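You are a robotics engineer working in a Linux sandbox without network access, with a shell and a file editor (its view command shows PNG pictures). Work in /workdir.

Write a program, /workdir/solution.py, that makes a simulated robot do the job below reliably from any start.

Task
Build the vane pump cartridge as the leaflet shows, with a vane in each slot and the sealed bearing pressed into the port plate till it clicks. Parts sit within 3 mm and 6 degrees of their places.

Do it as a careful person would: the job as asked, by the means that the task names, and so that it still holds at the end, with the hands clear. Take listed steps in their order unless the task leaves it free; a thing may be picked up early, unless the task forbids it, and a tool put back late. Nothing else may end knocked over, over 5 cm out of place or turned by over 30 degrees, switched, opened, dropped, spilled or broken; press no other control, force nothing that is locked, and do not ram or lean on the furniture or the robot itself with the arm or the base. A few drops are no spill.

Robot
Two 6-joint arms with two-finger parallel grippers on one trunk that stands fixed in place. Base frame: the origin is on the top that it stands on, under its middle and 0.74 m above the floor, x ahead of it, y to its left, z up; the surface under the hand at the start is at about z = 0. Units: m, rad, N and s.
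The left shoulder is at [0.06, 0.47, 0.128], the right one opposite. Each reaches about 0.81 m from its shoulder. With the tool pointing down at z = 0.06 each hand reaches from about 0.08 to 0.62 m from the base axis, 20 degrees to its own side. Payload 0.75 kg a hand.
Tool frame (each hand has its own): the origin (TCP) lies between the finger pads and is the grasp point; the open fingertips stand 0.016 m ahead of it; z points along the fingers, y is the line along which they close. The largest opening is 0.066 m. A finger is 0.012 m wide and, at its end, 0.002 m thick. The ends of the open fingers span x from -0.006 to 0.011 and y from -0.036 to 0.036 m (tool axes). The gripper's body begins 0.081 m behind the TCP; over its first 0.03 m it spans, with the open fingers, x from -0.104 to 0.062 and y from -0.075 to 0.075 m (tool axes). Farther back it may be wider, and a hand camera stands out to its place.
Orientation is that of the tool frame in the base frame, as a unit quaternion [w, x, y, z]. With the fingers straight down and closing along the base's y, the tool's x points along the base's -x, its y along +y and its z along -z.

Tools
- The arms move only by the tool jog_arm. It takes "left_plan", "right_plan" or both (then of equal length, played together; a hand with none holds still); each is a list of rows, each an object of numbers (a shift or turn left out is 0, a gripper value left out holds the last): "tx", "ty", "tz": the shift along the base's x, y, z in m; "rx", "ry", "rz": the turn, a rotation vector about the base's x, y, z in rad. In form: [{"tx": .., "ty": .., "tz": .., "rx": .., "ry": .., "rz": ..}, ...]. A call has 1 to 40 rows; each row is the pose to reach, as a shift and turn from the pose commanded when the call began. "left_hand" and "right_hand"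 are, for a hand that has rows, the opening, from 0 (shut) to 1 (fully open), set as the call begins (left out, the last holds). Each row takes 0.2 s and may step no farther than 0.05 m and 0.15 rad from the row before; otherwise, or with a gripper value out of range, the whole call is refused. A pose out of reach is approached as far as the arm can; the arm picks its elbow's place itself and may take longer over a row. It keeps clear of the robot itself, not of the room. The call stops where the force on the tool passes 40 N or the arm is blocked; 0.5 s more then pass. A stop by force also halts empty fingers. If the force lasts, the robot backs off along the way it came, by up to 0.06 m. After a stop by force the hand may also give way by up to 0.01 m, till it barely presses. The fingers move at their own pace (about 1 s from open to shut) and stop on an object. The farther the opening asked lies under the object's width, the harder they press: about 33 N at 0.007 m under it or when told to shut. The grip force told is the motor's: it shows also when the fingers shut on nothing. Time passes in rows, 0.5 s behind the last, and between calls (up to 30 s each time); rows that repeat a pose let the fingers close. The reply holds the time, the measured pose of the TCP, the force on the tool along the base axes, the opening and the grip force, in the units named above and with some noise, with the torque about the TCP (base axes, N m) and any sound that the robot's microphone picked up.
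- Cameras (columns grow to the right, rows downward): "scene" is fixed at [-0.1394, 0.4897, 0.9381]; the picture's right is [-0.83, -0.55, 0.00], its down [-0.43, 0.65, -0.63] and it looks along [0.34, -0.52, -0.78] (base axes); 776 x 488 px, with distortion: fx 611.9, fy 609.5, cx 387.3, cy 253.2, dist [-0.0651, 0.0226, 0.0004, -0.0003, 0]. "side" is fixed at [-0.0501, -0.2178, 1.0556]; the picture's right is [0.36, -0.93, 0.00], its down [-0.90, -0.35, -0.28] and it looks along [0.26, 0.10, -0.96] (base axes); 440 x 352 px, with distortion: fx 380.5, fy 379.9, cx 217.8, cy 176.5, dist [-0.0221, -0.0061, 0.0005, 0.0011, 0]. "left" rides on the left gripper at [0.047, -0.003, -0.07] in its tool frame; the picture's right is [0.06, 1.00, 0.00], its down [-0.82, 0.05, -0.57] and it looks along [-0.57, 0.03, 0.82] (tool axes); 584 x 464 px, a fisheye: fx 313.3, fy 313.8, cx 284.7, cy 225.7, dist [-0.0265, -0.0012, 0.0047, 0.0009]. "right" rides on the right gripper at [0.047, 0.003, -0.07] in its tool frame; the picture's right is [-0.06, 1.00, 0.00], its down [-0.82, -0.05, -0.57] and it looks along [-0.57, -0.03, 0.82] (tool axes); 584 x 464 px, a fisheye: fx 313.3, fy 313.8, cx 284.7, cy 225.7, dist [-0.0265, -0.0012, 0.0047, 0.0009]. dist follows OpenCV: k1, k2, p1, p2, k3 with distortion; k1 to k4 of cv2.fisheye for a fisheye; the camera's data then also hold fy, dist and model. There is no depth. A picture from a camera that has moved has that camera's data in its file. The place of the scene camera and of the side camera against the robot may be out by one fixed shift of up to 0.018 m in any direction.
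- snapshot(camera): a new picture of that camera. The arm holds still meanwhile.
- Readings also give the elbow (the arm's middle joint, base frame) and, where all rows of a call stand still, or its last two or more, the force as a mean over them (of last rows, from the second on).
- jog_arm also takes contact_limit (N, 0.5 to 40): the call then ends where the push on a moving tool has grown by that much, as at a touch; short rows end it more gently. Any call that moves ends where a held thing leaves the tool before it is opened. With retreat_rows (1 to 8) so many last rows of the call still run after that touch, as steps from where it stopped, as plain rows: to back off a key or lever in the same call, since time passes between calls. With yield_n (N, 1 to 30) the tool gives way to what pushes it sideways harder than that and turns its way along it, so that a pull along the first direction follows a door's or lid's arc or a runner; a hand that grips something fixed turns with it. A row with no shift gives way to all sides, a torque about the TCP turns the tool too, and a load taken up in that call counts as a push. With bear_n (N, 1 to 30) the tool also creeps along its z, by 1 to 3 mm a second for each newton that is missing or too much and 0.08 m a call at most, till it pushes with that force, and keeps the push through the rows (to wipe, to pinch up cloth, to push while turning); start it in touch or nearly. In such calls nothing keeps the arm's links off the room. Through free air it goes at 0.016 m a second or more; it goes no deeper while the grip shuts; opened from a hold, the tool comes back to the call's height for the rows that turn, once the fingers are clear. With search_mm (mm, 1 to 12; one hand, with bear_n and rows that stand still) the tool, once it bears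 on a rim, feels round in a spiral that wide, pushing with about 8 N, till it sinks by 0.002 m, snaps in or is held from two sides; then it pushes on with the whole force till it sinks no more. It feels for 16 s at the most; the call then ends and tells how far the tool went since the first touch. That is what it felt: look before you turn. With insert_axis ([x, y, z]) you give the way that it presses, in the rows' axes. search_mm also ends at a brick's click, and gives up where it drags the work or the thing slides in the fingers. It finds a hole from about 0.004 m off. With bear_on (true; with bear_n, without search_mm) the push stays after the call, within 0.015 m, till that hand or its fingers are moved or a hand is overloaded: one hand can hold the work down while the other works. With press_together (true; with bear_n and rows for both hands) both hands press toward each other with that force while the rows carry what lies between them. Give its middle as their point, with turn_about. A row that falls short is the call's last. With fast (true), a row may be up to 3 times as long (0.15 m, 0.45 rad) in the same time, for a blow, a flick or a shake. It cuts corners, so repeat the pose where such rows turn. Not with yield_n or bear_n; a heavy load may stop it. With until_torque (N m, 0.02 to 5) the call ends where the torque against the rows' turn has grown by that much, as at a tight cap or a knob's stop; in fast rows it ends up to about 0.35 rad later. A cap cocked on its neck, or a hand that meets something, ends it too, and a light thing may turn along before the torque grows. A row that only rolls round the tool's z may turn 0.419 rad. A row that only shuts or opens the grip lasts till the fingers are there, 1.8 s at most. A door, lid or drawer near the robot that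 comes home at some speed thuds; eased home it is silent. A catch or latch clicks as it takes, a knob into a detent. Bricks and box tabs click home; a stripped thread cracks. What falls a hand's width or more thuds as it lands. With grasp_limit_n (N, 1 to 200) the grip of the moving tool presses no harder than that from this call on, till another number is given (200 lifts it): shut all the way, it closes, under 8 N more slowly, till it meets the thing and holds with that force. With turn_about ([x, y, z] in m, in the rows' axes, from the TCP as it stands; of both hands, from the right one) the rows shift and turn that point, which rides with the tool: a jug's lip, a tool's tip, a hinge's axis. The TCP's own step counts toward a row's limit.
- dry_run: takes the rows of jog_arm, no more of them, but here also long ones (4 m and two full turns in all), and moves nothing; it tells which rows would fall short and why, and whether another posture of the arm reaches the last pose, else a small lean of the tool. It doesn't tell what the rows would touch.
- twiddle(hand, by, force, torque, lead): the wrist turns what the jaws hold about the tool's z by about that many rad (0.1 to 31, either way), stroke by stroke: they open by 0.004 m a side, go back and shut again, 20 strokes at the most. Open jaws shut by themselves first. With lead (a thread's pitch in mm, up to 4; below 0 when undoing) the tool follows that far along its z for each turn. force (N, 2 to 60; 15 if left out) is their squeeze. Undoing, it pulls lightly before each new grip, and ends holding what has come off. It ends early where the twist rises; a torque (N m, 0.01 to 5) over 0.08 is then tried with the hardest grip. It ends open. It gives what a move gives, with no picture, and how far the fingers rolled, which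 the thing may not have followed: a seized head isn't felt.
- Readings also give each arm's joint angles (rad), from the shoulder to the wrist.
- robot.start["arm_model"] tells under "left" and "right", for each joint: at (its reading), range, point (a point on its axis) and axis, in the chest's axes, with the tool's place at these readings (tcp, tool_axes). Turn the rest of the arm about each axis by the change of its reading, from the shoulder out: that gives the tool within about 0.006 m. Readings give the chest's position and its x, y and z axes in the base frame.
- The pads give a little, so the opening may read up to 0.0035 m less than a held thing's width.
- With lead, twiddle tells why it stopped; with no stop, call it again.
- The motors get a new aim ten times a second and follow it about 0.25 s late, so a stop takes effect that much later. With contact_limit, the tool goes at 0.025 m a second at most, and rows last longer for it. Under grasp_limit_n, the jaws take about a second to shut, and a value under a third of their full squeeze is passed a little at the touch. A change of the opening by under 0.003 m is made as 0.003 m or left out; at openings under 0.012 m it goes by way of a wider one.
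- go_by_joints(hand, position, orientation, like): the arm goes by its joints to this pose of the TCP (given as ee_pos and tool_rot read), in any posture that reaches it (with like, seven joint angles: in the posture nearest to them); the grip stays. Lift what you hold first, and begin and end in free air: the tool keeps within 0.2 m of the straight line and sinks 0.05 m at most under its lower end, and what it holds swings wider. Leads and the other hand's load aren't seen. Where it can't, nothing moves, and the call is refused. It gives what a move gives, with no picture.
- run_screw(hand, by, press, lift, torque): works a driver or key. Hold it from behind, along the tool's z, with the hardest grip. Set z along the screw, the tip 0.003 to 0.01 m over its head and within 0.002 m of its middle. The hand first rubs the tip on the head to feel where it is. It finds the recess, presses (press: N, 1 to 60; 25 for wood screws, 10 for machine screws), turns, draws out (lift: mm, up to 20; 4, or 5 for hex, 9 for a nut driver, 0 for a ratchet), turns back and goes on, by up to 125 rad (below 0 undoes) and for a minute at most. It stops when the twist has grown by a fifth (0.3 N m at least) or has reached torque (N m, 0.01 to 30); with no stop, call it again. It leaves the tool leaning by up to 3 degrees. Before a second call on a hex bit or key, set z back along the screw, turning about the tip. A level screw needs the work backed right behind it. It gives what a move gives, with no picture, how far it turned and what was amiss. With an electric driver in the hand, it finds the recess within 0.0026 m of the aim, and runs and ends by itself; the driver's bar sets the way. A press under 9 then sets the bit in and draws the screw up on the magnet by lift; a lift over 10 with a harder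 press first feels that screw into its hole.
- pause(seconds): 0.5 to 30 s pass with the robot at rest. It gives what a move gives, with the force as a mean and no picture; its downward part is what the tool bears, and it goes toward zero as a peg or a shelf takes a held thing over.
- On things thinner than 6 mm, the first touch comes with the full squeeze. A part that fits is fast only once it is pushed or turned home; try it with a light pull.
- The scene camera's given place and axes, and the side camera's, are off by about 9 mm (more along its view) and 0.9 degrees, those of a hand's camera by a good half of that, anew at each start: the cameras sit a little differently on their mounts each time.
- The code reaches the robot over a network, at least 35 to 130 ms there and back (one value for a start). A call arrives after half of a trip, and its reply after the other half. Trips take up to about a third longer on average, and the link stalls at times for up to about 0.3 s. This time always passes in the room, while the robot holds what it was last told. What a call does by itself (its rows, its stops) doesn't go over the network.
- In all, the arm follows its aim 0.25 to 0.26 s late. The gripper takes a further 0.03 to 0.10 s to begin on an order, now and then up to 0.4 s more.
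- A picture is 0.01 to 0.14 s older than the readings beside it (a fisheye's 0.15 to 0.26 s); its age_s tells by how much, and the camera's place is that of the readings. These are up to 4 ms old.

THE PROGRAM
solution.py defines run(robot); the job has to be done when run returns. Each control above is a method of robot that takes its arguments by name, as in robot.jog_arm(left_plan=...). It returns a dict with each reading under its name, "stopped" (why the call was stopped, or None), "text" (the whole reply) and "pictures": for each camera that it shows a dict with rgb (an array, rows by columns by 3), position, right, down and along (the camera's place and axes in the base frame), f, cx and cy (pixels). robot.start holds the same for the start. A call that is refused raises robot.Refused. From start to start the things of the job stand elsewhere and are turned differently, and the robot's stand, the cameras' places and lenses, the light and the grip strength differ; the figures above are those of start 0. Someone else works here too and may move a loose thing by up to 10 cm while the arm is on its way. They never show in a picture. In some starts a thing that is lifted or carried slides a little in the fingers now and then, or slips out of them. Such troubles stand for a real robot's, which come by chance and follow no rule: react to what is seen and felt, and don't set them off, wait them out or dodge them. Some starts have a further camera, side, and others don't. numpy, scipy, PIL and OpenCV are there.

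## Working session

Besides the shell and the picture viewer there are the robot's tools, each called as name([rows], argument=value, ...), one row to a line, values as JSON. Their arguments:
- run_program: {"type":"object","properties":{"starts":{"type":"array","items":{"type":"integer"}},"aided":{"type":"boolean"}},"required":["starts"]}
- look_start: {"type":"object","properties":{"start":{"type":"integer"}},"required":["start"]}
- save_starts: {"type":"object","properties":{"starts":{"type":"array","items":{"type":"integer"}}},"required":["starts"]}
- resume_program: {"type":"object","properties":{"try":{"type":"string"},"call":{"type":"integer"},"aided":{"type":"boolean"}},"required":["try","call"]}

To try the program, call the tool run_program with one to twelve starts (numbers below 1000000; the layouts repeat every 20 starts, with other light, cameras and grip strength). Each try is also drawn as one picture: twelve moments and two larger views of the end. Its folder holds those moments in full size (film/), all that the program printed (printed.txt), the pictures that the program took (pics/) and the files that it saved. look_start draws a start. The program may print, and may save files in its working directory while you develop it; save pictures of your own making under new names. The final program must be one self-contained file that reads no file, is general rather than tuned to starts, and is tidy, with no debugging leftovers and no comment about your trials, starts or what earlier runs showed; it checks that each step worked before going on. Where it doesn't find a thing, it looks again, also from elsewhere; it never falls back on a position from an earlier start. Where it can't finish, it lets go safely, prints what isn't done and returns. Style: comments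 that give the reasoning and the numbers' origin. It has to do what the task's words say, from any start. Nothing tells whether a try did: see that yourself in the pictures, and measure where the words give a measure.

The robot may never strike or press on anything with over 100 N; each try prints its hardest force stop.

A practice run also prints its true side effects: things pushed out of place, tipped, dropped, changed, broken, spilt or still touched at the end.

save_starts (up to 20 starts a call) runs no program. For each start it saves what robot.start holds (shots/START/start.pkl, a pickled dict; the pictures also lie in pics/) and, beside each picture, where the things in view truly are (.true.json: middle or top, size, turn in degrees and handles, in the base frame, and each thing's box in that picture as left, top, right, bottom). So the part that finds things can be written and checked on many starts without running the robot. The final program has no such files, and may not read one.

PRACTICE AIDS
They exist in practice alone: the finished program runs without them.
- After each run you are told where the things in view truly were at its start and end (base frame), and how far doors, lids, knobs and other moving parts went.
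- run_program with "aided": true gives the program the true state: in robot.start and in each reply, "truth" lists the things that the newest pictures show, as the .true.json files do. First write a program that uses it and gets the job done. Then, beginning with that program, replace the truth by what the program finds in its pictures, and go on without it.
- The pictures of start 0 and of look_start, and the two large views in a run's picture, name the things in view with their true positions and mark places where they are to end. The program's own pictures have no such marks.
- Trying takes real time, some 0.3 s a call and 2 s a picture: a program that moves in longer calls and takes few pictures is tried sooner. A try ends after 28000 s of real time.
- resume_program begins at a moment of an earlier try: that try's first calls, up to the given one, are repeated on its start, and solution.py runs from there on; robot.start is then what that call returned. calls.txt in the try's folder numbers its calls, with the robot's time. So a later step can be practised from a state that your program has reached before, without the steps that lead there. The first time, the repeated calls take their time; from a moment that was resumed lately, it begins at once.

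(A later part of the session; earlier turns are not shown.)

```bash
cd /workdir/dev; cat p5_plan.py p6_job.py
```

```text
# --------------------------------------------------------------------------------------
# Choosing the arm and the grasp
# --------------------------------------------------------------------------------------

class Thing:
    def __init__(self, name, model, T):
        self.name, self.model, self.T = name, model, T


class Grasp:
    """A way to hold a part (mm and degrees in the part's frame).

    The fingers close across width at the point at, their tips down to the height floor, and
    stand gap clear of it on either side when open.  The hand is turned by yaw, and leans about
    its closing line: towards its camera for a lean below zero.
    """

    def __init__(self, at, floor, width, gap, yaw, lean, cost):
        pad = shift(*(TIP - [0, 0, 7 * MM]))            # the pads' middle, which the hand leans about
        height = floor + 7 * np.cos(lean * DEG) + 5 * abs(np.sin(lean * DEG))
        self.tool = shift(at[0] * MM, at[1] * MM, height * MM) @ spin(yaw * DEG) @ pitch(lean * DEG) @ DOWN @ inverse(pad)
        self.width, self.opening, self.cost = width, width + 2 * gap, cost


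def all_grasps():
    leans = [(lean, (lean / 20) ** 2) for lean in (-35, -28, -20, -10, 0, 10, 20)]
    around = range(0, 360, 15)
    grasps = {model: [Grasp((0, 0), floor, width, gap, yaw, lean, cost) for yaw in around for lean, cost in leans]
              for model, floor, width, gap in ((ROTOR, 48, 12, 10), (PLATE, PLATE_H + 1.5, 36, 7), (BEARING, 3, 28, 8))}
    # The ring is wider than the hand opens, so it is taken by its wall, best where both of
    # the wall's faces are parallel: on the axes of its oval bore.
    grasps[RING] = []
    for a in np.array(around) * DEG:
        at = (42 + bore(a)) / 2 * np.array([np.cos(a), np.sin(a)])
        grasps[RING] += [Grasp(at, 5, 42 - bore(a), 8, a / DEG + side, lean, 2 * cost + 2 * abs(np.sin(2 * a)))
                         for side in (90, -90) for lean, cost in leans]
    # A vane's +x side goes outwards: with the camera there, and leaning that way, the shaft
    # neither hides the slot nor meets the fingers.
    grasps[VANE] = [Grasp((0, 0), 14, VANE_T, 5, 180, lean, ((lean + 12) / 15) ** 2) for lean in range(-35, 21, 5)]
    return {model: sorted((g for g in some if hand_clearance(apply(inverse(g.tool), model.cloud), g.opening) > 1),
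                          key=lambda g: g.cost) for model, some in grasps.items()}


def hand_clearance(points, opening):
    """How far (mm) the nearest of the points (m, in the tool's frame) is from the hand.  The
    body and the camera get 8 mm extra, for the arm's errors of angle."""
    x, y, back = points[:, 0] / MM, abs(points[:, 1]) / MM, 16 - points[:, 2] / MM
    out = y - opening / 2
    fingers = np.max([-back, -2.4 - 0.36 * back - x, x - np.interp(back, [0, 33, 42], [7.7, 14.3, 24]),
                      0.09 * np.minimum(back, 40) - out, out - np.interp(back, [0, 33, 42], [2.2, 16.7, 30])], 0)
    body = np.max([97 - back, -104 - x, x - 62, y - 75], 0) - 8
    camera = np.max([72 - back, 25 - x, x - 78, y - 32], 0) - 8
    return np.min([fingers, body, camera], initial=99)


HAND_CORNERS = np.array([(x, s * y, z) for x, y, z in ((-104, 75, -81), (62, 75, -81), (78, 32, -56)) for s in (1, -1)]) * MM


def strain(arm, tool, grasp, rise, cloud):
    """The cost of working at that tool pose and up to rise (mm) above; infinite if the arm
    can't, or if the hand would touch the bench or a point of the cloud."""
    top = shift(z=rise * MM) @ tool
    if not (arm.reaches(top) and arm.reaches(tool)) or apply(tool, HAND_CORNERS)[:, 2].min() < 0.02:
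        return np.inf
    near = apply(inverse(tool), cloud[np.linalg.norm(cloud - tool[:3, 3], axis=1) < 0.25])
    room = min(hand_clearance(near, opening) for opening in (grasp.width, grasp.opening))
    if room < 1:
        return np.inf
    # A nearly straight elbow or wrist follows less well.
    return (max(arm.stretch(top) - 0.55, 0) / 0.02) ** 2 + 8 * max(0.7 - arm.joints_for(tool)[4], 0) + 0.5 * max(6 - room, 0)


def alike(model, T):
    """The poses in which a part looks as it does in T."""
    return [T @ spin(a) for a in np.arange(0, 2 * np.pi - 1e-6, model.period or 15 * DEG)]


class Way:
    """An arm's way to carry a part from the pose start to the pose end."""

    def __init__(self, arm, grasp, start, end, cost):
        self.arm, self.grasp, self.start, self.end, self.cost = arm, grasp, start, end, cost


def holds(arms, grasps, poses, rise, cloud):
    """All (cost, arm, grasp, pose) that are possible at one of the poses, cheapest first."""
    tried = [(g.cost + strain(arm, T @ g.tool, g, rise, cloud), arm, g, T) for arm in arms for g in grasps for T in poses]
    return sorted((h for h in tried if h[0] < np.inf), key=lambda h: h[0])


def direct_way(model, start, endings, cloud):
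    """The cheapest way from start to one of the endings (see holds) in one grasp, or None."""
    best = None
    for cost, arm, grasp, end in endings:
        if best and cost >= best.cost - 0.3:
            break
        for T in alike(model, start):
            total = cost + strain(arm, T @ grasp.tool, grasp, PICK_RISE, cloud)
            if total < (best.cost if best else np.inf):
                best = Way(arm, grasp, T, end, total)
    return best


def way_to_the_bench(model, beginnings, endings, spots, cloud):
    """The way from one of the beginnings to one of the spots from which there is a direct way
    on to one of the endings, or None."""
    best = None
    for extra, spot in spots:
        if best and extra >= best.cost - beginnings[0][0] - endings[0][0] - 1:
            break
        for end in turned(spot, 2 * np.pi, 30):
            first = min(((cost + strain(arm, end @ g.tool, g, PICK_RISE, cloud), arm, g, T) for cost, arm, g, T in beginnings[:3]),
                        key=lambda h: h[0])
            onward = first[0] < np.inf and direct_way(model, end, endings[:3], cloud)
            if onward and extra + first[0] + onward.cost < (best.cost if best else np.inf):
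                best = Way(*first[1:], end, extra + first[0] + onward.cost)
    return best


def free_spots(model, things, near):
    """Free places on the bench for a part, with their cost, cheapest first."""
    taken = np.vstack([t.model.cloud[:, :] @ t.T[:3, :3].T + t.T[:3, 3] for t in things])[:, :2]
    spots = []
    for x in np.arange(0.12, 0.46, 0.02):
        for y in np.arange(-0.3, 0.31, 0.02):
            room = np.linalg.norm(taken - [x, y], axis=1).min() - model.high[0] * MM
            if room > 0.035 and not any(t.model.covers(apply(inverse(t.T), [x, y, 0]) / MM) for t in things):
                spots.append((10 * norm(near[:2] - [x, y]) + 50 * max(0.06 - room, 0), shift(x, y)))
    return sorted(spots, key=lambda s: s[0])


PICK_RISE = 45          # mm: the hand comes down on a part from this high
GRASPS = all_grasps()
# The fingertips, 22 mm apart, stand on the bearing's outer race, on either side of the shaft.
PRESSES = [Grasp((0, 0), BEARING_H, 22, 0, yaw, lean, (lean / 6) ** 2) for yaw in range(0, 360, 15) for lean in (-15, -8, 0, 8)]


# --------------------------------------------------------------------------------------
# The job
# --------------------------------------------------------------------------------------

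CARRY = 0.125           # things travel this high: the finished cartridge is 108 mm tall
# Where the right hand looks over the bench from: x, y, and its yaw and lean in degrees.
STATIONS = [(0.28, -0.44, 90, 0), (0.28, -0.27, 90, 0), (0.2, -0.16, 15, -20), (0.28, -0.1, 90, 0)]
NAMES = {RACK: "vane rack", BLOCK: "rotor block", PLATE: "port plate", RING: "cam ring", ROTOR: "rotor", BEARING: "bearing"}


class Seat:
    """Where a part goes (mm).

    height: of its underside over the bench when it is home.  From there: entry, where it
    meets its fit; release, where it is let go; rest, where it then stays; clear, from where on
    it may swing.  push: how far the command goes on past the release, to seat it.
    slack: how far it may be off when it enters (mm and degrees), well within the chamfers.
    """

    def __init__(self, height, entry, release, rest, clear, push, slack):
        self.height, self.entry, self.release, self.rest = height, entry, release, rest
        self.clear, self.push, self.slack = clear, push, slack


SEATS = {
    RING: Seat(DECK, PIN_TOP - DECK, 0, 0, 68, 3, (0.7, 0.7, 3, 1.2, 1.2, 0.9)),
    ROTOR: Seat(DECK - STUB, RING_H, 0, 0, 57, 3, (0.8, 0.8, 3, 1.2, 1.2, 2)),
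    VANE: Seat(DECK, RING_H, 13, 0, 67, 0, (0.9, 0.7, 2.5, 1.2, 2, 1.5)),
    PLATE: Seat(DECK + RING_H, SHAFT_TOP - ROTOR_FACE, 0, 0, 67, 3, (0.7, 0.7, 3, 1.2, 1.2, 0.9)),
    BEARING: Seat(DECK + RING_H + SEAT_FLOOR, SHAFT_TOP - ROTOR_FACE - SEAT_FLOOR, 4, 1, 53, 0, (0.6, 0.6, 3, 1.2, 1.2, 99)),
}


def levelled(T):
    """T set upright, if it is nearly so."""
    return pose(spin(yaw_of(T))[:3, :3], T[:3, 3]) if tilt_of(T) < 10 * DEG else T


class Job:
    def __init__(self, robot):
        self.robot = robot
        self.arms = [Arm(robot, side) for side in ("right", "left")]
        self.things = [Thing("mast", MAST, np.eye(4))]
        self.stack = []                 # the fixture and what is seated on it
        self.racked = []                # the rack and the vanes still in it
        self.busy = None                # the arm that is out over the bench

    def thing(self, model):
        return next((t for t in self.things if t.model is model), None)

    def others(self, *but):
        return [(t.model, t.T) for t in self.things if t not in but]

    def near(self, T, *but):
        return [(model, where) for model, where in self.others(*but) if norm(where[:2, 3] - T[:2, 3]) < 0.2]

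    def cloud(self, *but):
        return np.vstack([apply(T, model.cloud) for model, T in self.others(*but)])

    # ---- the arms take turns

    def park(self, arm):
        arm.travel(shift(0.3, arm.shoulder[1], 0.27) @ DOWN, 0.2)

    def use(self, arm):
        if self.busy not in (None, arm):
            self.park(self.busy)
        self.busy = arm

    # ---- the survey

    def sweep(self, arm):
        self.use(arm)
        views = []
        for x, y, yaw, lean in STATIONS:
            arm.travel(shift(x, y * arm.sense, 0.28) @ spin(yaw * arm.sense * DEG) @ pitch(lean * DEG) @ DOWN, 0.2)
            views.append(arm.look())
        return views

    def circle_fixture(self, arm, T):
        """Fits of the fixture from four sides, in the postures in which the arm will work."""
        fits = []
        middle = np.r_[T[:2, 3], DECK * MM]
        heading = np.arctan2(*(middle - arm.shoulder)[1::-1])
        for aside, lean, distance in ((45, -4, 0.22), (0, 6, 0.2), (-45, -4, 0.22), (0, -29, 0.25)):
            poses = [arm.facing(middle, heading + arm.sense * aside * DEG, (lean - more) * DEG, distance + 0.002 * more)
                     for more in range(0, 45, 5)]
            goal = next((p for p in poses if arm.reaches(p) and p[2, 3] > 0.135), None)
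            if goal is not None:
                arm.travel(goal, CARRY)
                fits.append(fit_roughly(arm.look(), FIXTURE, [T], (), 3))
        return fits

    def survey(self):
        # The arms may start close together over the middle, so both draw back first.
        for arm in self.arms:
            arm.take_command()
            self.park(arm)
            log('mount', arm.find_mount(), arm.mount[:3, 3] / MM)
        views, sightings = [], {FIXTURE: []}
        for arm in self.arms:
            own = self.sweep(arm)
            fits = search(own, FIXTURE, slack=3)
            sightings[FIXTURE] += [f for f in fits + self.circle_fixture(arm, fits[0].T) if f.score > 0.6]
            views += own

        def recalibrate():
            places = calibrate(self.arms, sightings)
            for view in {*views, *(f.view for fits in sightings.values() for f in fits)}:
                view.stand_at(view.arm.tool_at(view.q) @ view.arm.mount)
            return places

        self.stack = [Thing("fixture", FIXTURE, recalibrate()[FIXTURE])]
        self.things += self.stack + [Thing("leaflet", LEAFLET, find_leaflet(views))]
        # The ring's outline also fits the plate, so the plate is taken out of the search first.
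        best = {}
        for model, name in NAMES.items():
            fits = search(views, model, self.others())
            log(name, ['%.2f' % f.score for f in fits])
            if fits:
                best[model] = fits[0]
                self.things.append(Thing(name, model, fits[0].T))
                if model not in (ROTOR, BEARING) and fits[0].score > 0.6:
                    sightings[model] = [f for f in fits if f.score > 0.6]
        places = recalibrate()
        for thing in self.things:
            if thing.model in places or thing.model in best:
                thing.T = places[thing.model] if thing.model in places else levelled(best[thing.model].T)
            log(thing.name, untwist(thing.T) / UNITS)
        rack = self.thing(RACK)
        vanes = [Thing("vane", VANE, rack.T @ shift((k - 2.5) * RACK_PITCH * MM, 0, RACK_FLOOR * MM) @ spin(np.pi / 2))
                 for k in range(6)]
        self.racked = [rack] + sorted(vanes, key=lambda t: t.T[1, 3])
        self.things += self.racked[1:]

    # ---- measuring close up

    def sight(self, view, things, spread, reach, hidden_by=(), least=0.5):
        """Measures where a thing, or a group of them, stands now; False if it isn't there."""
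        first = things[0]
        model = Group(things) if len(things) > 1 else first.model
        others = self.near(first.T, *things) + list(hidden_by)
        guess = levelled(first.T)
        if reach:
            found = fit_best(view, model, [guess], spread, reach, others)
        else:
            found = fit(view, model, first.T, spread, others, reach=4, prior=guess)
        log('  sight', first.name, len(things), 'score %.2f n %d' % (found.score, found.count), untwist(inverse(first.T) @ found.T) / UNITS, 'tilt %.1f' % (tilt_of(found.T) / DEG))
        show(view, model, found.T, others)
        if found.score < least or found.count < 25:
            return False
        change = found.T @ inverse(first.T)
        for thing in things:
            thing.T = rigid(change @ thing.T)
        return True

    def sight_held(self, view, thing, held):
        """The pose of the part in the tool's frame, measured anew: it may have slid."""
        if view.opening < 1.5:
            raise Setback(f"the {thing.name} has slipped out")
        tool = view.T @ inverse(view.arm.mount)
        found = fit_best(view, thing.model, [tool @ thing.gripped], (0.7, 0.8, 2.5, 1.5, 2.5, 1.5), 24)
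        log('  held', thing.name, 'score %.2f n %d' % (found.score, found.count), untwist(inverse(tool @ held) @ found.T) / UNITS, 'w %.1f' % view.opening)
        show(view, thing.model, found.T)
        return rigid(inverse(tool) @ found.T) if found.score > 0.55 else held

    # ---- picking up

    def pick(self, thing, way):
        """Takes the part; gives its pose in the tool's frame."""
        arm, grasp = way.arm, way.grasp
        self.use(arm)
        thing.T = way.start
        group = self.racked if thing in self.racked else [thing]
        arm.grip(grasp.opening)
        tool = thing.T @ grasp.tool
        arm.travel(tool @ shift(z=(CARRY + 0.01 - apply(tool, TIP)[2]) / tool[2, 2]), CARRY)
        if not self.sight(arm.look(), group, (6, 6, 4, 1, 1, 3), 25):
            raise Setback(f"the {group[0].name} is not where it was")
        for k in range(7):
            above = 0 if k else 22
            arm.land(shift(z=above * MM) @ levelled(thing.T) @ grasp.tool, PICK_RISE - above if k < 2 else 30)
            if not self.sight(arm.look(), group, (2, 2, 2, 1, 1, 2), 10):
                raise Setback(f"the {group[0].name} is not where it was")
            off = untwist(inverse(levelled(thing.T) @ grasp.tool) @ arm.tool) / UNITS
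            log(' pick off', off)
            if k and np.all(abs(off) < (1 + 0.1 * k) * np.array([1.2, 0.8, 1.6, 2, 2, 2])):
                break
        held = thing.gripped = inverse(arm.tool) @ thing.T
        arm.grip(0, rows=7)
        log(' closed', arm.opening, arm.reply[arm.side + '_grip_force'], arm.reply[arm.side + '_force'])
        if abs(arm.opening - grasp.width) > 3.5:
            raise Setback(f"the fingers missed the {thing.name}")
        if thing in self.racked:
            self.racked.remove(thing)
        self.things.remove(thing)
        arm.glide(24, hold=0)
        arm.move(shift(z=0.03) @ arm.target, step=0.015)
        log(' lifted', arm.opening, arm.reply[arm.side + '_force'])
        return self.sight_held(arm.look(), thing, held)

    # ---- setting down

    def let_go(self, arm, thing, grasp, T):
        arm.grip(grasp.opening)
        thing.T = T
        self.things.append(thing)
        arm.glide(32, hold=0)

    def set_down(self, thing, way, held):
        arm = way.arm
        goal = way.end @ inverse(held)
        arm.travel(shift(z=PICK_RISE * MM) @ goal, CARRY + 0.02)
        held = self.sight_held(arm.look(), thing, held)
        arm.land(shift(z=12 * MM) @ way.end @ inverse(held), 30)
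        arm.sink(24, give=3)
        self.let_go(arm, thing, way.grasp, levelled(arm.tool @ held))
        arm.move(shift(z=0.02) @ arm.target)
        self.sight(arm.look(), [thing], (2, 2, 2, 1, 1, 2), 10)

    def insert(self, thing, way, held):
        arm, seat = way.arm, SEATS[thing.model]
        base = self.thing(ROTOR) if thing.model is VANE else self.stack[0]
        place = inverse(base.T) @ shift(z=-seat.release * MM) @ way.end

        def over(height):
            return base.T @ place @ shift(z=height * MM) @ inverse(held)

        def offset():
            return untwist(inverse(base.T @ place) @ arm.tool @ held) / UNITS

        def measure(close):
            view = arm.look()
            # Close over its slot a vane is black on black.
            now = held if close and thing.model is VANE else self.sight_held(view, thing, held)
            cover = [(thing.model, arm.tool @ now)]
            self.sight(view, self.stack, (1, 1, 1, 0.3, 0.3, 0.4) if close else (3, 3, 3, 0.7, 0.7, 1.5), 6 if close else 14, cover)
            if thing.model is VANE:
                self.sight(view, [base], (0.4, 0.4, 0.2, 0.1, 0.1, 2), 0, cover, least=0.45)
            return now

        hang = apply(arm.tool, TIP)[2] - (arm.tool @ held)[2, 3]
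        for attempt in range(4):
            first = over(max(seat.clear, CARRY / MM - seat.height))
            if thing.model in (RING, PLATE):
                side = first[:3, 1] * np.sign(first[:3, 1] @ (arm.shoulder - first[:3, 3]))
                first = pose(None, 0.07 * side) @ first
            arm.travel(first, CARRY + hang)
            held = measure(False)
            for k in range(7):
                height = seat.entry + (4 if k else 13)
                arm.land(over(height), seat.clear - height)
                held = measure(True)
                off = offset() - [0, 0, height, 0, 0, 0]
                log(' seat off', off)
                if k and np.all(abs(off) < (1 + 0.08 * k) * np.array(seat.slack)):
                    break
            arm.sink(offset()[2] - seat.release + seat.push)
            log(' at', offset())
            if offset()[2] > seat.release + 4:
                arm.feel()
                log(' felt', offset())
            show(arm.look(), thing.model, arm.tool @ held)
            if offset()[2] < seat.release + 4:
                break
            arm.rise(seat.entry + 8 - offset()[2])
        else:
            raise Setback(f"the {thing.name} does not go in")
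        self.let_go(arm, thing, way.grasp, base.T @ place @ shift(z=seat.rest * MM))
        arm.move(shift(z=0.015) @ arm.target)
        view = arm.look()
        self.sight(view, self.stack, (2, 2, 2, 0.5, 0.5, 1), 6)
        self.sight(view, [thing], (1, 1, 3, 1, 1, 3), 0)
        log(' seated', untwist(inverse(base.T @ place) @ thing.T) / UNITS)
        thing.T = base.T @ place @ shift(z=seat.rest * MM) if thing.model is not ROTOR else levelled(thing.T)
        self.stack.append(thing)

    def press_bearing(self):
        bearing = self.thing(BEARING)
        _, arm, grasp, _ = holds(self.arms, PRESSES, [bearing.T], 35, self.cloud(bearing))[0]
        self.use(arm)
        arm.grip(grasp.opening)
        arm.travel(shift(z=0.035) @ bearing.T @ grasp.tool, CARRY)
        for k in range(7):
            height = 4 if k else 13
            self.sight(arm.look(), self.stack, (2, 2, 2, 0.5, 0.5, 1), 10)
            off = untwist(inverse(shift(z=4 * MM) @ bearing.T @ grasp.tool) @ arm.tool) / UNITS
            log(' press off', off)
            if k > 1 and np.all(abs(off[:2]) < (1 + 0.1 * k) * np.array([1.0, 0.7])):
                break
            arm.land(shift(z=height * MM) @ bearing.T @ grasp.tool, 35 - height)
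        arm.heard = ""
        for k in range(12):
            arm.glide(-4)
            log(' press', untwist(inverse(bearing.T @ grasp.tool) @ arm.tool) / UNITS, arm.reply[arm.side + '_force'])
            if arm.heard:
                break
        show(arm.look(), BEARING, bearing.T)
        arm.rise(35)
        arm.move(shift(z=0.01) @ arm.target)
        view = arm.look()
        self.sight(view, self.stack[:-1], (2, 2, 2, 0.5, 0.5, 1), 6)
        self.sight(view, [bearing], (0.3, 0.3, 5, 1, 1, 3), 8)

    # ---- the steps

    def places_for(self, model):
        """The poses at which a part of that kind is let go."""
        seat = SEATS[model]
        if model is VANE:
            # A vane goes in from 20.7 mm out, and the ring's wall is 30 to 33 mm out.
            slots = [T @ shift((21.9 + 0.3 * (bore(yaw_of(T) - yaw_of(self.stack[0].T)) - 30)) * MM, 0, STUB * MM)
                     for T in alike(ROTOR, self.thing(ROTOR).T)]
            places = [T for T in slots if all(norm(T[:3, 3] - t.T[:3, 3]) > 0.01 for t in self.stack if t.model is VANE)]
        else:
            # On the leaflet the rotor's slots stand at 30 degrees to the line of the pins.
            places = [self.stack[0].T @ shift(z=seat.height * MM) @ spin(30 * DEG if model is ROTOR else 0)]
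        return [shift(z=seat.release * MM) @ T for T in places]

    def fit_part(self, thing):
        model, seat = thing.model, SEATS[thing.model]
        cloud = self.cloud(thing)
        endings = holds(self.arms, GRASPS[model], self.places_for(model), seat.clear - seat.release, cloud)
        way = direct_way(model, thing.T, endings, cloud)
        if way:
            log('=== direct', thing.name, way.arm.side, 'lean %.0f cost %.1f' % (np.arcsin(way.grasp.tool[2, 0]) / DEG, way.cost))
            return self.insert(thing, way, self.pick(thing, way))
        beginnings = holds(self.arms, GRASPS[model], alike(model, thing.T)[:2], PICK_RISE, cloud)
        spots = free_spots(model, [t for t in self.things if t is not thing], self.stack[0].T[:3, 3])
        way = way_to_the_bench(model, beginnings, endings, spots, cloud)
        log('=== relay', thing.name, way.arm.side, way.end[:2, 3])
        self.set_down(thing, way, self.pick(thing, way))

    def loose(self, model):
        return sorted((t for t in self.things if t.model is model and t not in self.stack), key=lambda t: t in self.racked)

    def build(self):
        for model in SEATS:
            while self.loose(model):
                self.fit_part(self.loose(model)[0])
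        self.press_bearing()
        self.use(None)


def run(robot):
    job = Job(robot)
    try:
        job.survey()
        job.build()
    except Setback as setback:
        print("SETBACK", setback)
        arm = job.busy
        arm.rise(30)
        for _ in range(2):
            arm.move(arm.pulled_in(shift(z=0.05) @ arm.target))
            show(arm.look(), FIXTURE, job.stack[0].T)
```

```bash
cd /workdir/dev; cat rec.py mk.sh mke.sh see.py dv.py; ls ../runs/019_start26 | head -30
```

```text
# ---- DEV ONLY: recorder
import pickle as _pickle, time as _time, builtins as _b
np.set_printoptions(suppress=True, precision=2, linewidth=170)
_LOG = open('log.txt', 'w')
def log(*a):
    _b.print('[%d]' % len(_REC.calls), *a, file=_LOG, flush=True)
_SHOWN = []; _POSES = []
def _name(m):
    if isinstance(m, Group): return [(_name(k), T) for k, T in m.members]
    return next((k for k, v in globals().items() if v is m), '?')
def show(view, model, T, others=()):
    n = getattr(view, 'call', len(_REC.calls))
    _SHOWN.append((n, view.arm.side, visible_edges(view, model, T, others)[1].astype(np.float32)))
    _POSES.append(dict(call=n, side=view.arm.side, cam=view.T, mount=view.arm.mount, errors=view.arm.errors, q=view.q, opening=view.opening,
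                       model=_name(model), T=T, others=[(_name(m), W) for m, W in others]))
def _strip(r):
    r = dict(r)
    if 'pictures' in r:
        r['pictures'] = {c: {k: v for k, v in p.items() if k != 'rgb'} for c, p in r['pictures'].items()}
    return r
class _Recorder:
    def __init__(self, robot):
        self._r = robot; self.start = robot.start; self.Refused = robot.Refused; self.calls = []
    def __getattr__(self, name):
        def call(**kw):
            try:
                r = getattr(self._r, name)(**kw)
            except self.Refused as e:
                self.calls.append((name, kw, str(e))); log('REFUSED', name, e); raise
            self.calls.append((name, kw, _strip(r)))
            odd = [k for k in r if not k.startswith(('left_', 'right_', 'chest')) and 'joints allow' not in k and k not in ('clock', 'stopped', 'text', 'pictures', 'truth')]
            if name != 'snapshot' and (r.get('stopped') or odd): log('NOTE', name, r.get('stopped'), [(k, r[k]) for k in odd])
            return r
        return call
_look = Arm.look
def _looked(self):
    v = _look(self); v.call = len(_REC.calls); return v
Arm.look = _looked
_run = run
def run(robot):
    global _REC
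    _REC = _Recorder(robot)
    t = _time.process_time()
    try:
        _run(_REC)
    finally:
        log('cpu', _time.process_time() - t)
        _pickle.dump((_strip(robot.start), _REC.calls), open('rec.pkl', 'wb')); _pickle.dump(_SHOWN, open('shown.pkl', 'wb')); _pickle.dump(_POSES, open('poses.pkl', 'wb'))

# ---- DEV ONLY: states for resume_program
import os as _os
def _save(job):
    names = {id(v): k for k, v in globals().items() if isinstance(v, Model)}
    pack = lambda o: (('thing', id(o)) if isinstance(o, Thing) else ('arm', o.side) if isinstance(o, Arm) else [pack(x) for x in o] if isinstance(o, list) else o)
    things = {id(t): {**vars(t), 'model': names[id(t.model)]} for t in job.things}
    _pickle.dump(dict(things=things, job={k: pack(v) for k, v in vars(job).items() if k not in ('robot', 'arms')},
                      arms={a.side: {k: v for k, v in vars(a).items() if k not in ('robot', 'reply')} for a in job.arms},
                      replies={a.side: _strip(a.reply) for a in job.arms}), open('state_%d.pkl' % (len(_REC.calls) + _BASE), 'wb'))
def _load(job, f):
    d = _pickle.load(open(f, 'rb')); things = {}
    for k, v in d['things'].items():
        things[k] = Thing(v['name'], globals()[v['model']], v['T']); vars(things[k]).update({a: b for a, b in v.items() if a != 'model'})
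    arms = {a.side: a for a in job.arms}
    unpack = lambda o: ([unpack(x) for x in o] if isinstance(o, list) else things[o[1]] if isinstance(o, tuple) and o[0] == 'thing' else arms[o[1]] if isinstance(o, tuple) and o[0] == 'arm' else o)
    vars(job).update({k: unpack(v) for k, v in d['job'].items()})
    for s, a in arms.items(): vars(a).update(d['arms'][s]); a.reply = d['replies'][s]
_BASE = 0
def _saving(name):
    inner = getattr(Job, name)
    def outer(self, *a, **k):
        _save(self); return inner(self, *a, **k)
    setattr(Job, name, outer)
_saving('fit_part'); _saving('press_bearing')
if _os.path.exists('/workdir/dev/resume.txt'):
    _f = open('/workdir/dev/resume.txt').read().strip(); _BASE = int(_f.split('_')[-1][:-4])
    Job.survey = lambda self: _load(self, _f)
    _init = Arm.__init__
    def _arm_init(self, robot, side):
        real = robot.start; robot.start = _pickle.load(open('/workdir/shots/0/start.pkl', 'rb')); _init(self, robot, side); robot.start = real
    Arm.__init__ = _arm_init
cd /workdir/dev; cat p1_geom.py p2_vision.py p3_arm.py p4_survey.py p5_plan.py p6_job.py rec.py > ../solution.py; python3 -m py_compile ../solution.py; python3 -m pyflakes ../solution.py 2>/dev/null
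cd /workdir/dev; cat p1_geom.py p2_vision.py p3_arm.py p4_survey.py p5_plan.py p6_job.py $1 rec.py > ../solution.py; python3 -m py_compile ../solution.py
# usage: see.py run call[,call..] [scale] [half] [cols] [raw]
import sys,pickle,glob,cv2,numpy as np
from mont import mont
d=glob.glob(f'/workdir/runs/{sys.argv[1]}*')[0]; calls=[int(c) for c in sys.argv[2].split(',')]
sc=float(sys.argv[3]) if len(sys.argv)>3 else 1; half=int(sys.argv[4]) if len(sys.argv)>4 else 0; cols=int(sys.argv[5]) if len(sys.argv)>5 else min(3,len(calls))
S=pickle.load(open(d+'/shown.pkl','rb')); ims=[]
from replay import picfiles
PF=picfiles(d)
for c in calls:
    f=PF[c]
    im=cv2.imread(f); im=(255*(im/255.)**.75).astype(np.uint8); im=cv2.resize(im,None,fx=sc,fy=sc,interpolation=cv2.INTER_CUBIC); U=[u for n,s,u in S if n==c and len(u)]
    if len(sys.argv)<=6:
        for k,u in enumerate(U):
            for p in u: cv2.circle(im,tuple(np.round((p+.5)*sc-.5).astype(int)),1 if sc>2 else 0,[(0,0,255),(255,0,255),(0,255,255),(255,255,0)][k%4],-1)
    if half:
        u=min(U,key=lambda u:np.ptp(u,axis=0).max()) if U else np.array([[292,232]]); m=np.round((u.min(0)+u.max(0))/2*sc).astype(int); H=int(half*sc)
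        im=cv2.copyMakeBorder(im,H,H,H,H,cv2.BORDER_CONSTANT)[m[1]:m[1]+2*H,m[0]:m[0]+2*H]
    im=cv2.rotate(im,cv2.ROTATE_180); cv2.putText(im,str(c),(4,16),0,.55,(0,255,255),1); ims.append(im)
mont(ims,cols=cols,rot=False)
im=cv2.imread('/tmp/a.png')
if im.shape[1]>1400: k=1400/im.shape[1]; cv2.imwrite('/tmp/a.png',cv2.resize(im,None,fx=k,fy=k,interpolation=cv2.INTER_AREA))
import pickle, json, glob, time, os
for _f in ('p1_geom','p2_vision','p3_arm','p4_survey','p5_plan','p6_job'):
    _p=f'/workdir/dev/{_f}.py'
    if os.path.exists(_p): exec(compile(open(_p).read(),_p,'exec'))
from mont import mont
log=print
np.set_printoptions(suppress=True,precision=2,linewidth=170)
def start(i): return pickle.load(open(f'/workdir/shots/{i}/start.pkl','rb'))
def truth(i):
    th={}
    for f in glob.glob(f'/workdir/shots/{i}/pics/*.true.json'):
        for t in json.load(open(f))['things']: th[(t['name'],tuple(t['centre']))]=t
    return list(th.values())
def overlay(v,items,sc=2,half=None,others=()):
    im=cv2.resize(v.rgb[...,::-1],None,fx=sc,fy=sc,interpolation=cv2.INTER_CUBIC); U=[]
    for k,(m,T) in enumerate(items):
        P,uv,n=visible_edges(v,m,T,[o for o in list(items)+list(others) if o[1] is not T]); U.append(uv)
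        for p in uv: cv2.circle(im,tuple(np.round((p+.5)*sc-.5).astype(int)),1,[(0,0,255),(255,0,255),(0,255,255),(255,255,0)][k%4],-1)
    if half:
        uv=U[0] if len(U[0]) else np.array([[292,232]]); c=np.round((uv.min(0)+uv.max(0))/2*sc).astype(int); H=half*sc
        im=cv2.copyMakeBorder(im,H,H,H,H,cv2.BORDER_CONSTANT)[c[1]:c[1]+2*H,c[0]:c[0]+2*H]
    return im
FX={0:(.24,0),3:(.24,0),5:(.24,-.1),11:(.29,-.05),13:(.24,.05),15:(.24,.1),19:(.29,.1),9:(.29,.15),12:(.29,.15),16:(.29,.15),17:(.29,.15),18:(.29,.15)}
class R0: start=None
def load(f,arm=None):
    d=pickle.load(open(f,'rb'))
    if arm is None:
        if R0.start is None: R0.start=start(0)
        arm=Arm(R0,d['side'])
    v=View(d['picture']); arm.mount=d['mount']; v.q,v.opening=d['q'],d['opening']; v.T=arm.tool_at(v.q)@arm.mount; v.free=arm.unhidden(v); v.arm=arm; return v
def bundle(build,p0,views,poses,free,rounds=(3,2,1.5),others=None):
    """refine params 'free' of build(p) and per-view poses"""
    p=dict(p0); poses=list(poses)
    for r in rounds:
        m=build(p); data=[]
        for i,(v,T) in enumerate(zip(views,poses)):
            eye=inverse(inverse(v.T)@T)[:3,3]/MM; E=m.outline(eye)
            P,uv,n=visible_edges(v,m,T,others[i] if others else ())
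            idx=np.array([np.argmin(((E[:,:3]*MM-x)**2).sum(1)) for x in P]); off,w=v.nearest_edges(uv,n,r)
            data.append((v,inverse(v.T)@T,eye,idx,n,(uv*n).sum(1)+off,w))
        def res(x):
            q=dict(p); q.update({k:p[k]+x[i] for i,k in enumerate(free)}); mm=build(q); o=len(free)
            return np.concatenate([((v.project(apply(C@twist(x[o+6*i:o+6*i+6]*np.repeat([MM,DEG],3)),mm.outline(eye)[idx,:3]*MM))*n).sum(1)-t)*w for i,(v,C,eye,idx,n,t,w) in enumerate(data)]+[x[:o]*.1])
        s=least_squares(res,np.zeros(len(free)+6*len(views)),loss='cauchy',f_scale=.5,max_nfev=8)
        p.update({k:p[k]+s.x[i] for i,k in enumerate(free)}); o=len(free)
        poses=[T@twist(s.x[o+6*i:o+6*i+6]*np.repeat([MM,DEG],3)) for i,T in enumerate(poses)]
        print('cost %.1f'%s.cost,{k:round(float(p[k]),2) for k in free})
    return p,poses
from replay import picfiles
class Run:
    def __init__(s,name):
        s.d=glob.glob(f'/workdir/runs/{name}*')[0]; s.start,s.calls=pickle.load(open(s.d+'/rec.pkl','rb')); s.PF=picfiles(s.d); s.poses=pickle.load(open(s.d+'/poses.pkl','rb'))
        if R0.start is None: R0.start=start(0)
    def view(s,call):
        e=next(p for p in s.poses if p['call']==call); pic=dict(s.calls[call-1][2]['pictures'][e['side']]); pic['rgb']=cv2.imread(s.PF[call])[...,::-1].copy()
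        v=View(pic); a=Arm(R0,e['side']); a.mount,a.errors=e['mount'],e['errors']; v.arm,v.q,v.opening,v.T,v.call=a,e['q'],e['opening'],e['cam'],call; v.free=a.unhidden(v); return v
    def items(s,call): return [(s.model(p['model']),p['T'],[(s.model(m),W) for m,W in p['others'] if m!='?']) for p in s.poses if p['call']==call]
    def model(s,m):
        if isinstance(m,str): return globals()[m]
        return Group([Thing('',globals()[k],T) for k,T in m])
calls.txt
film
film.png
log.txt
pics
poses.pkl
printed.txt
rec.pkl
shown.pkl
solution.py
state_39.pkl
state_75.pkl
```

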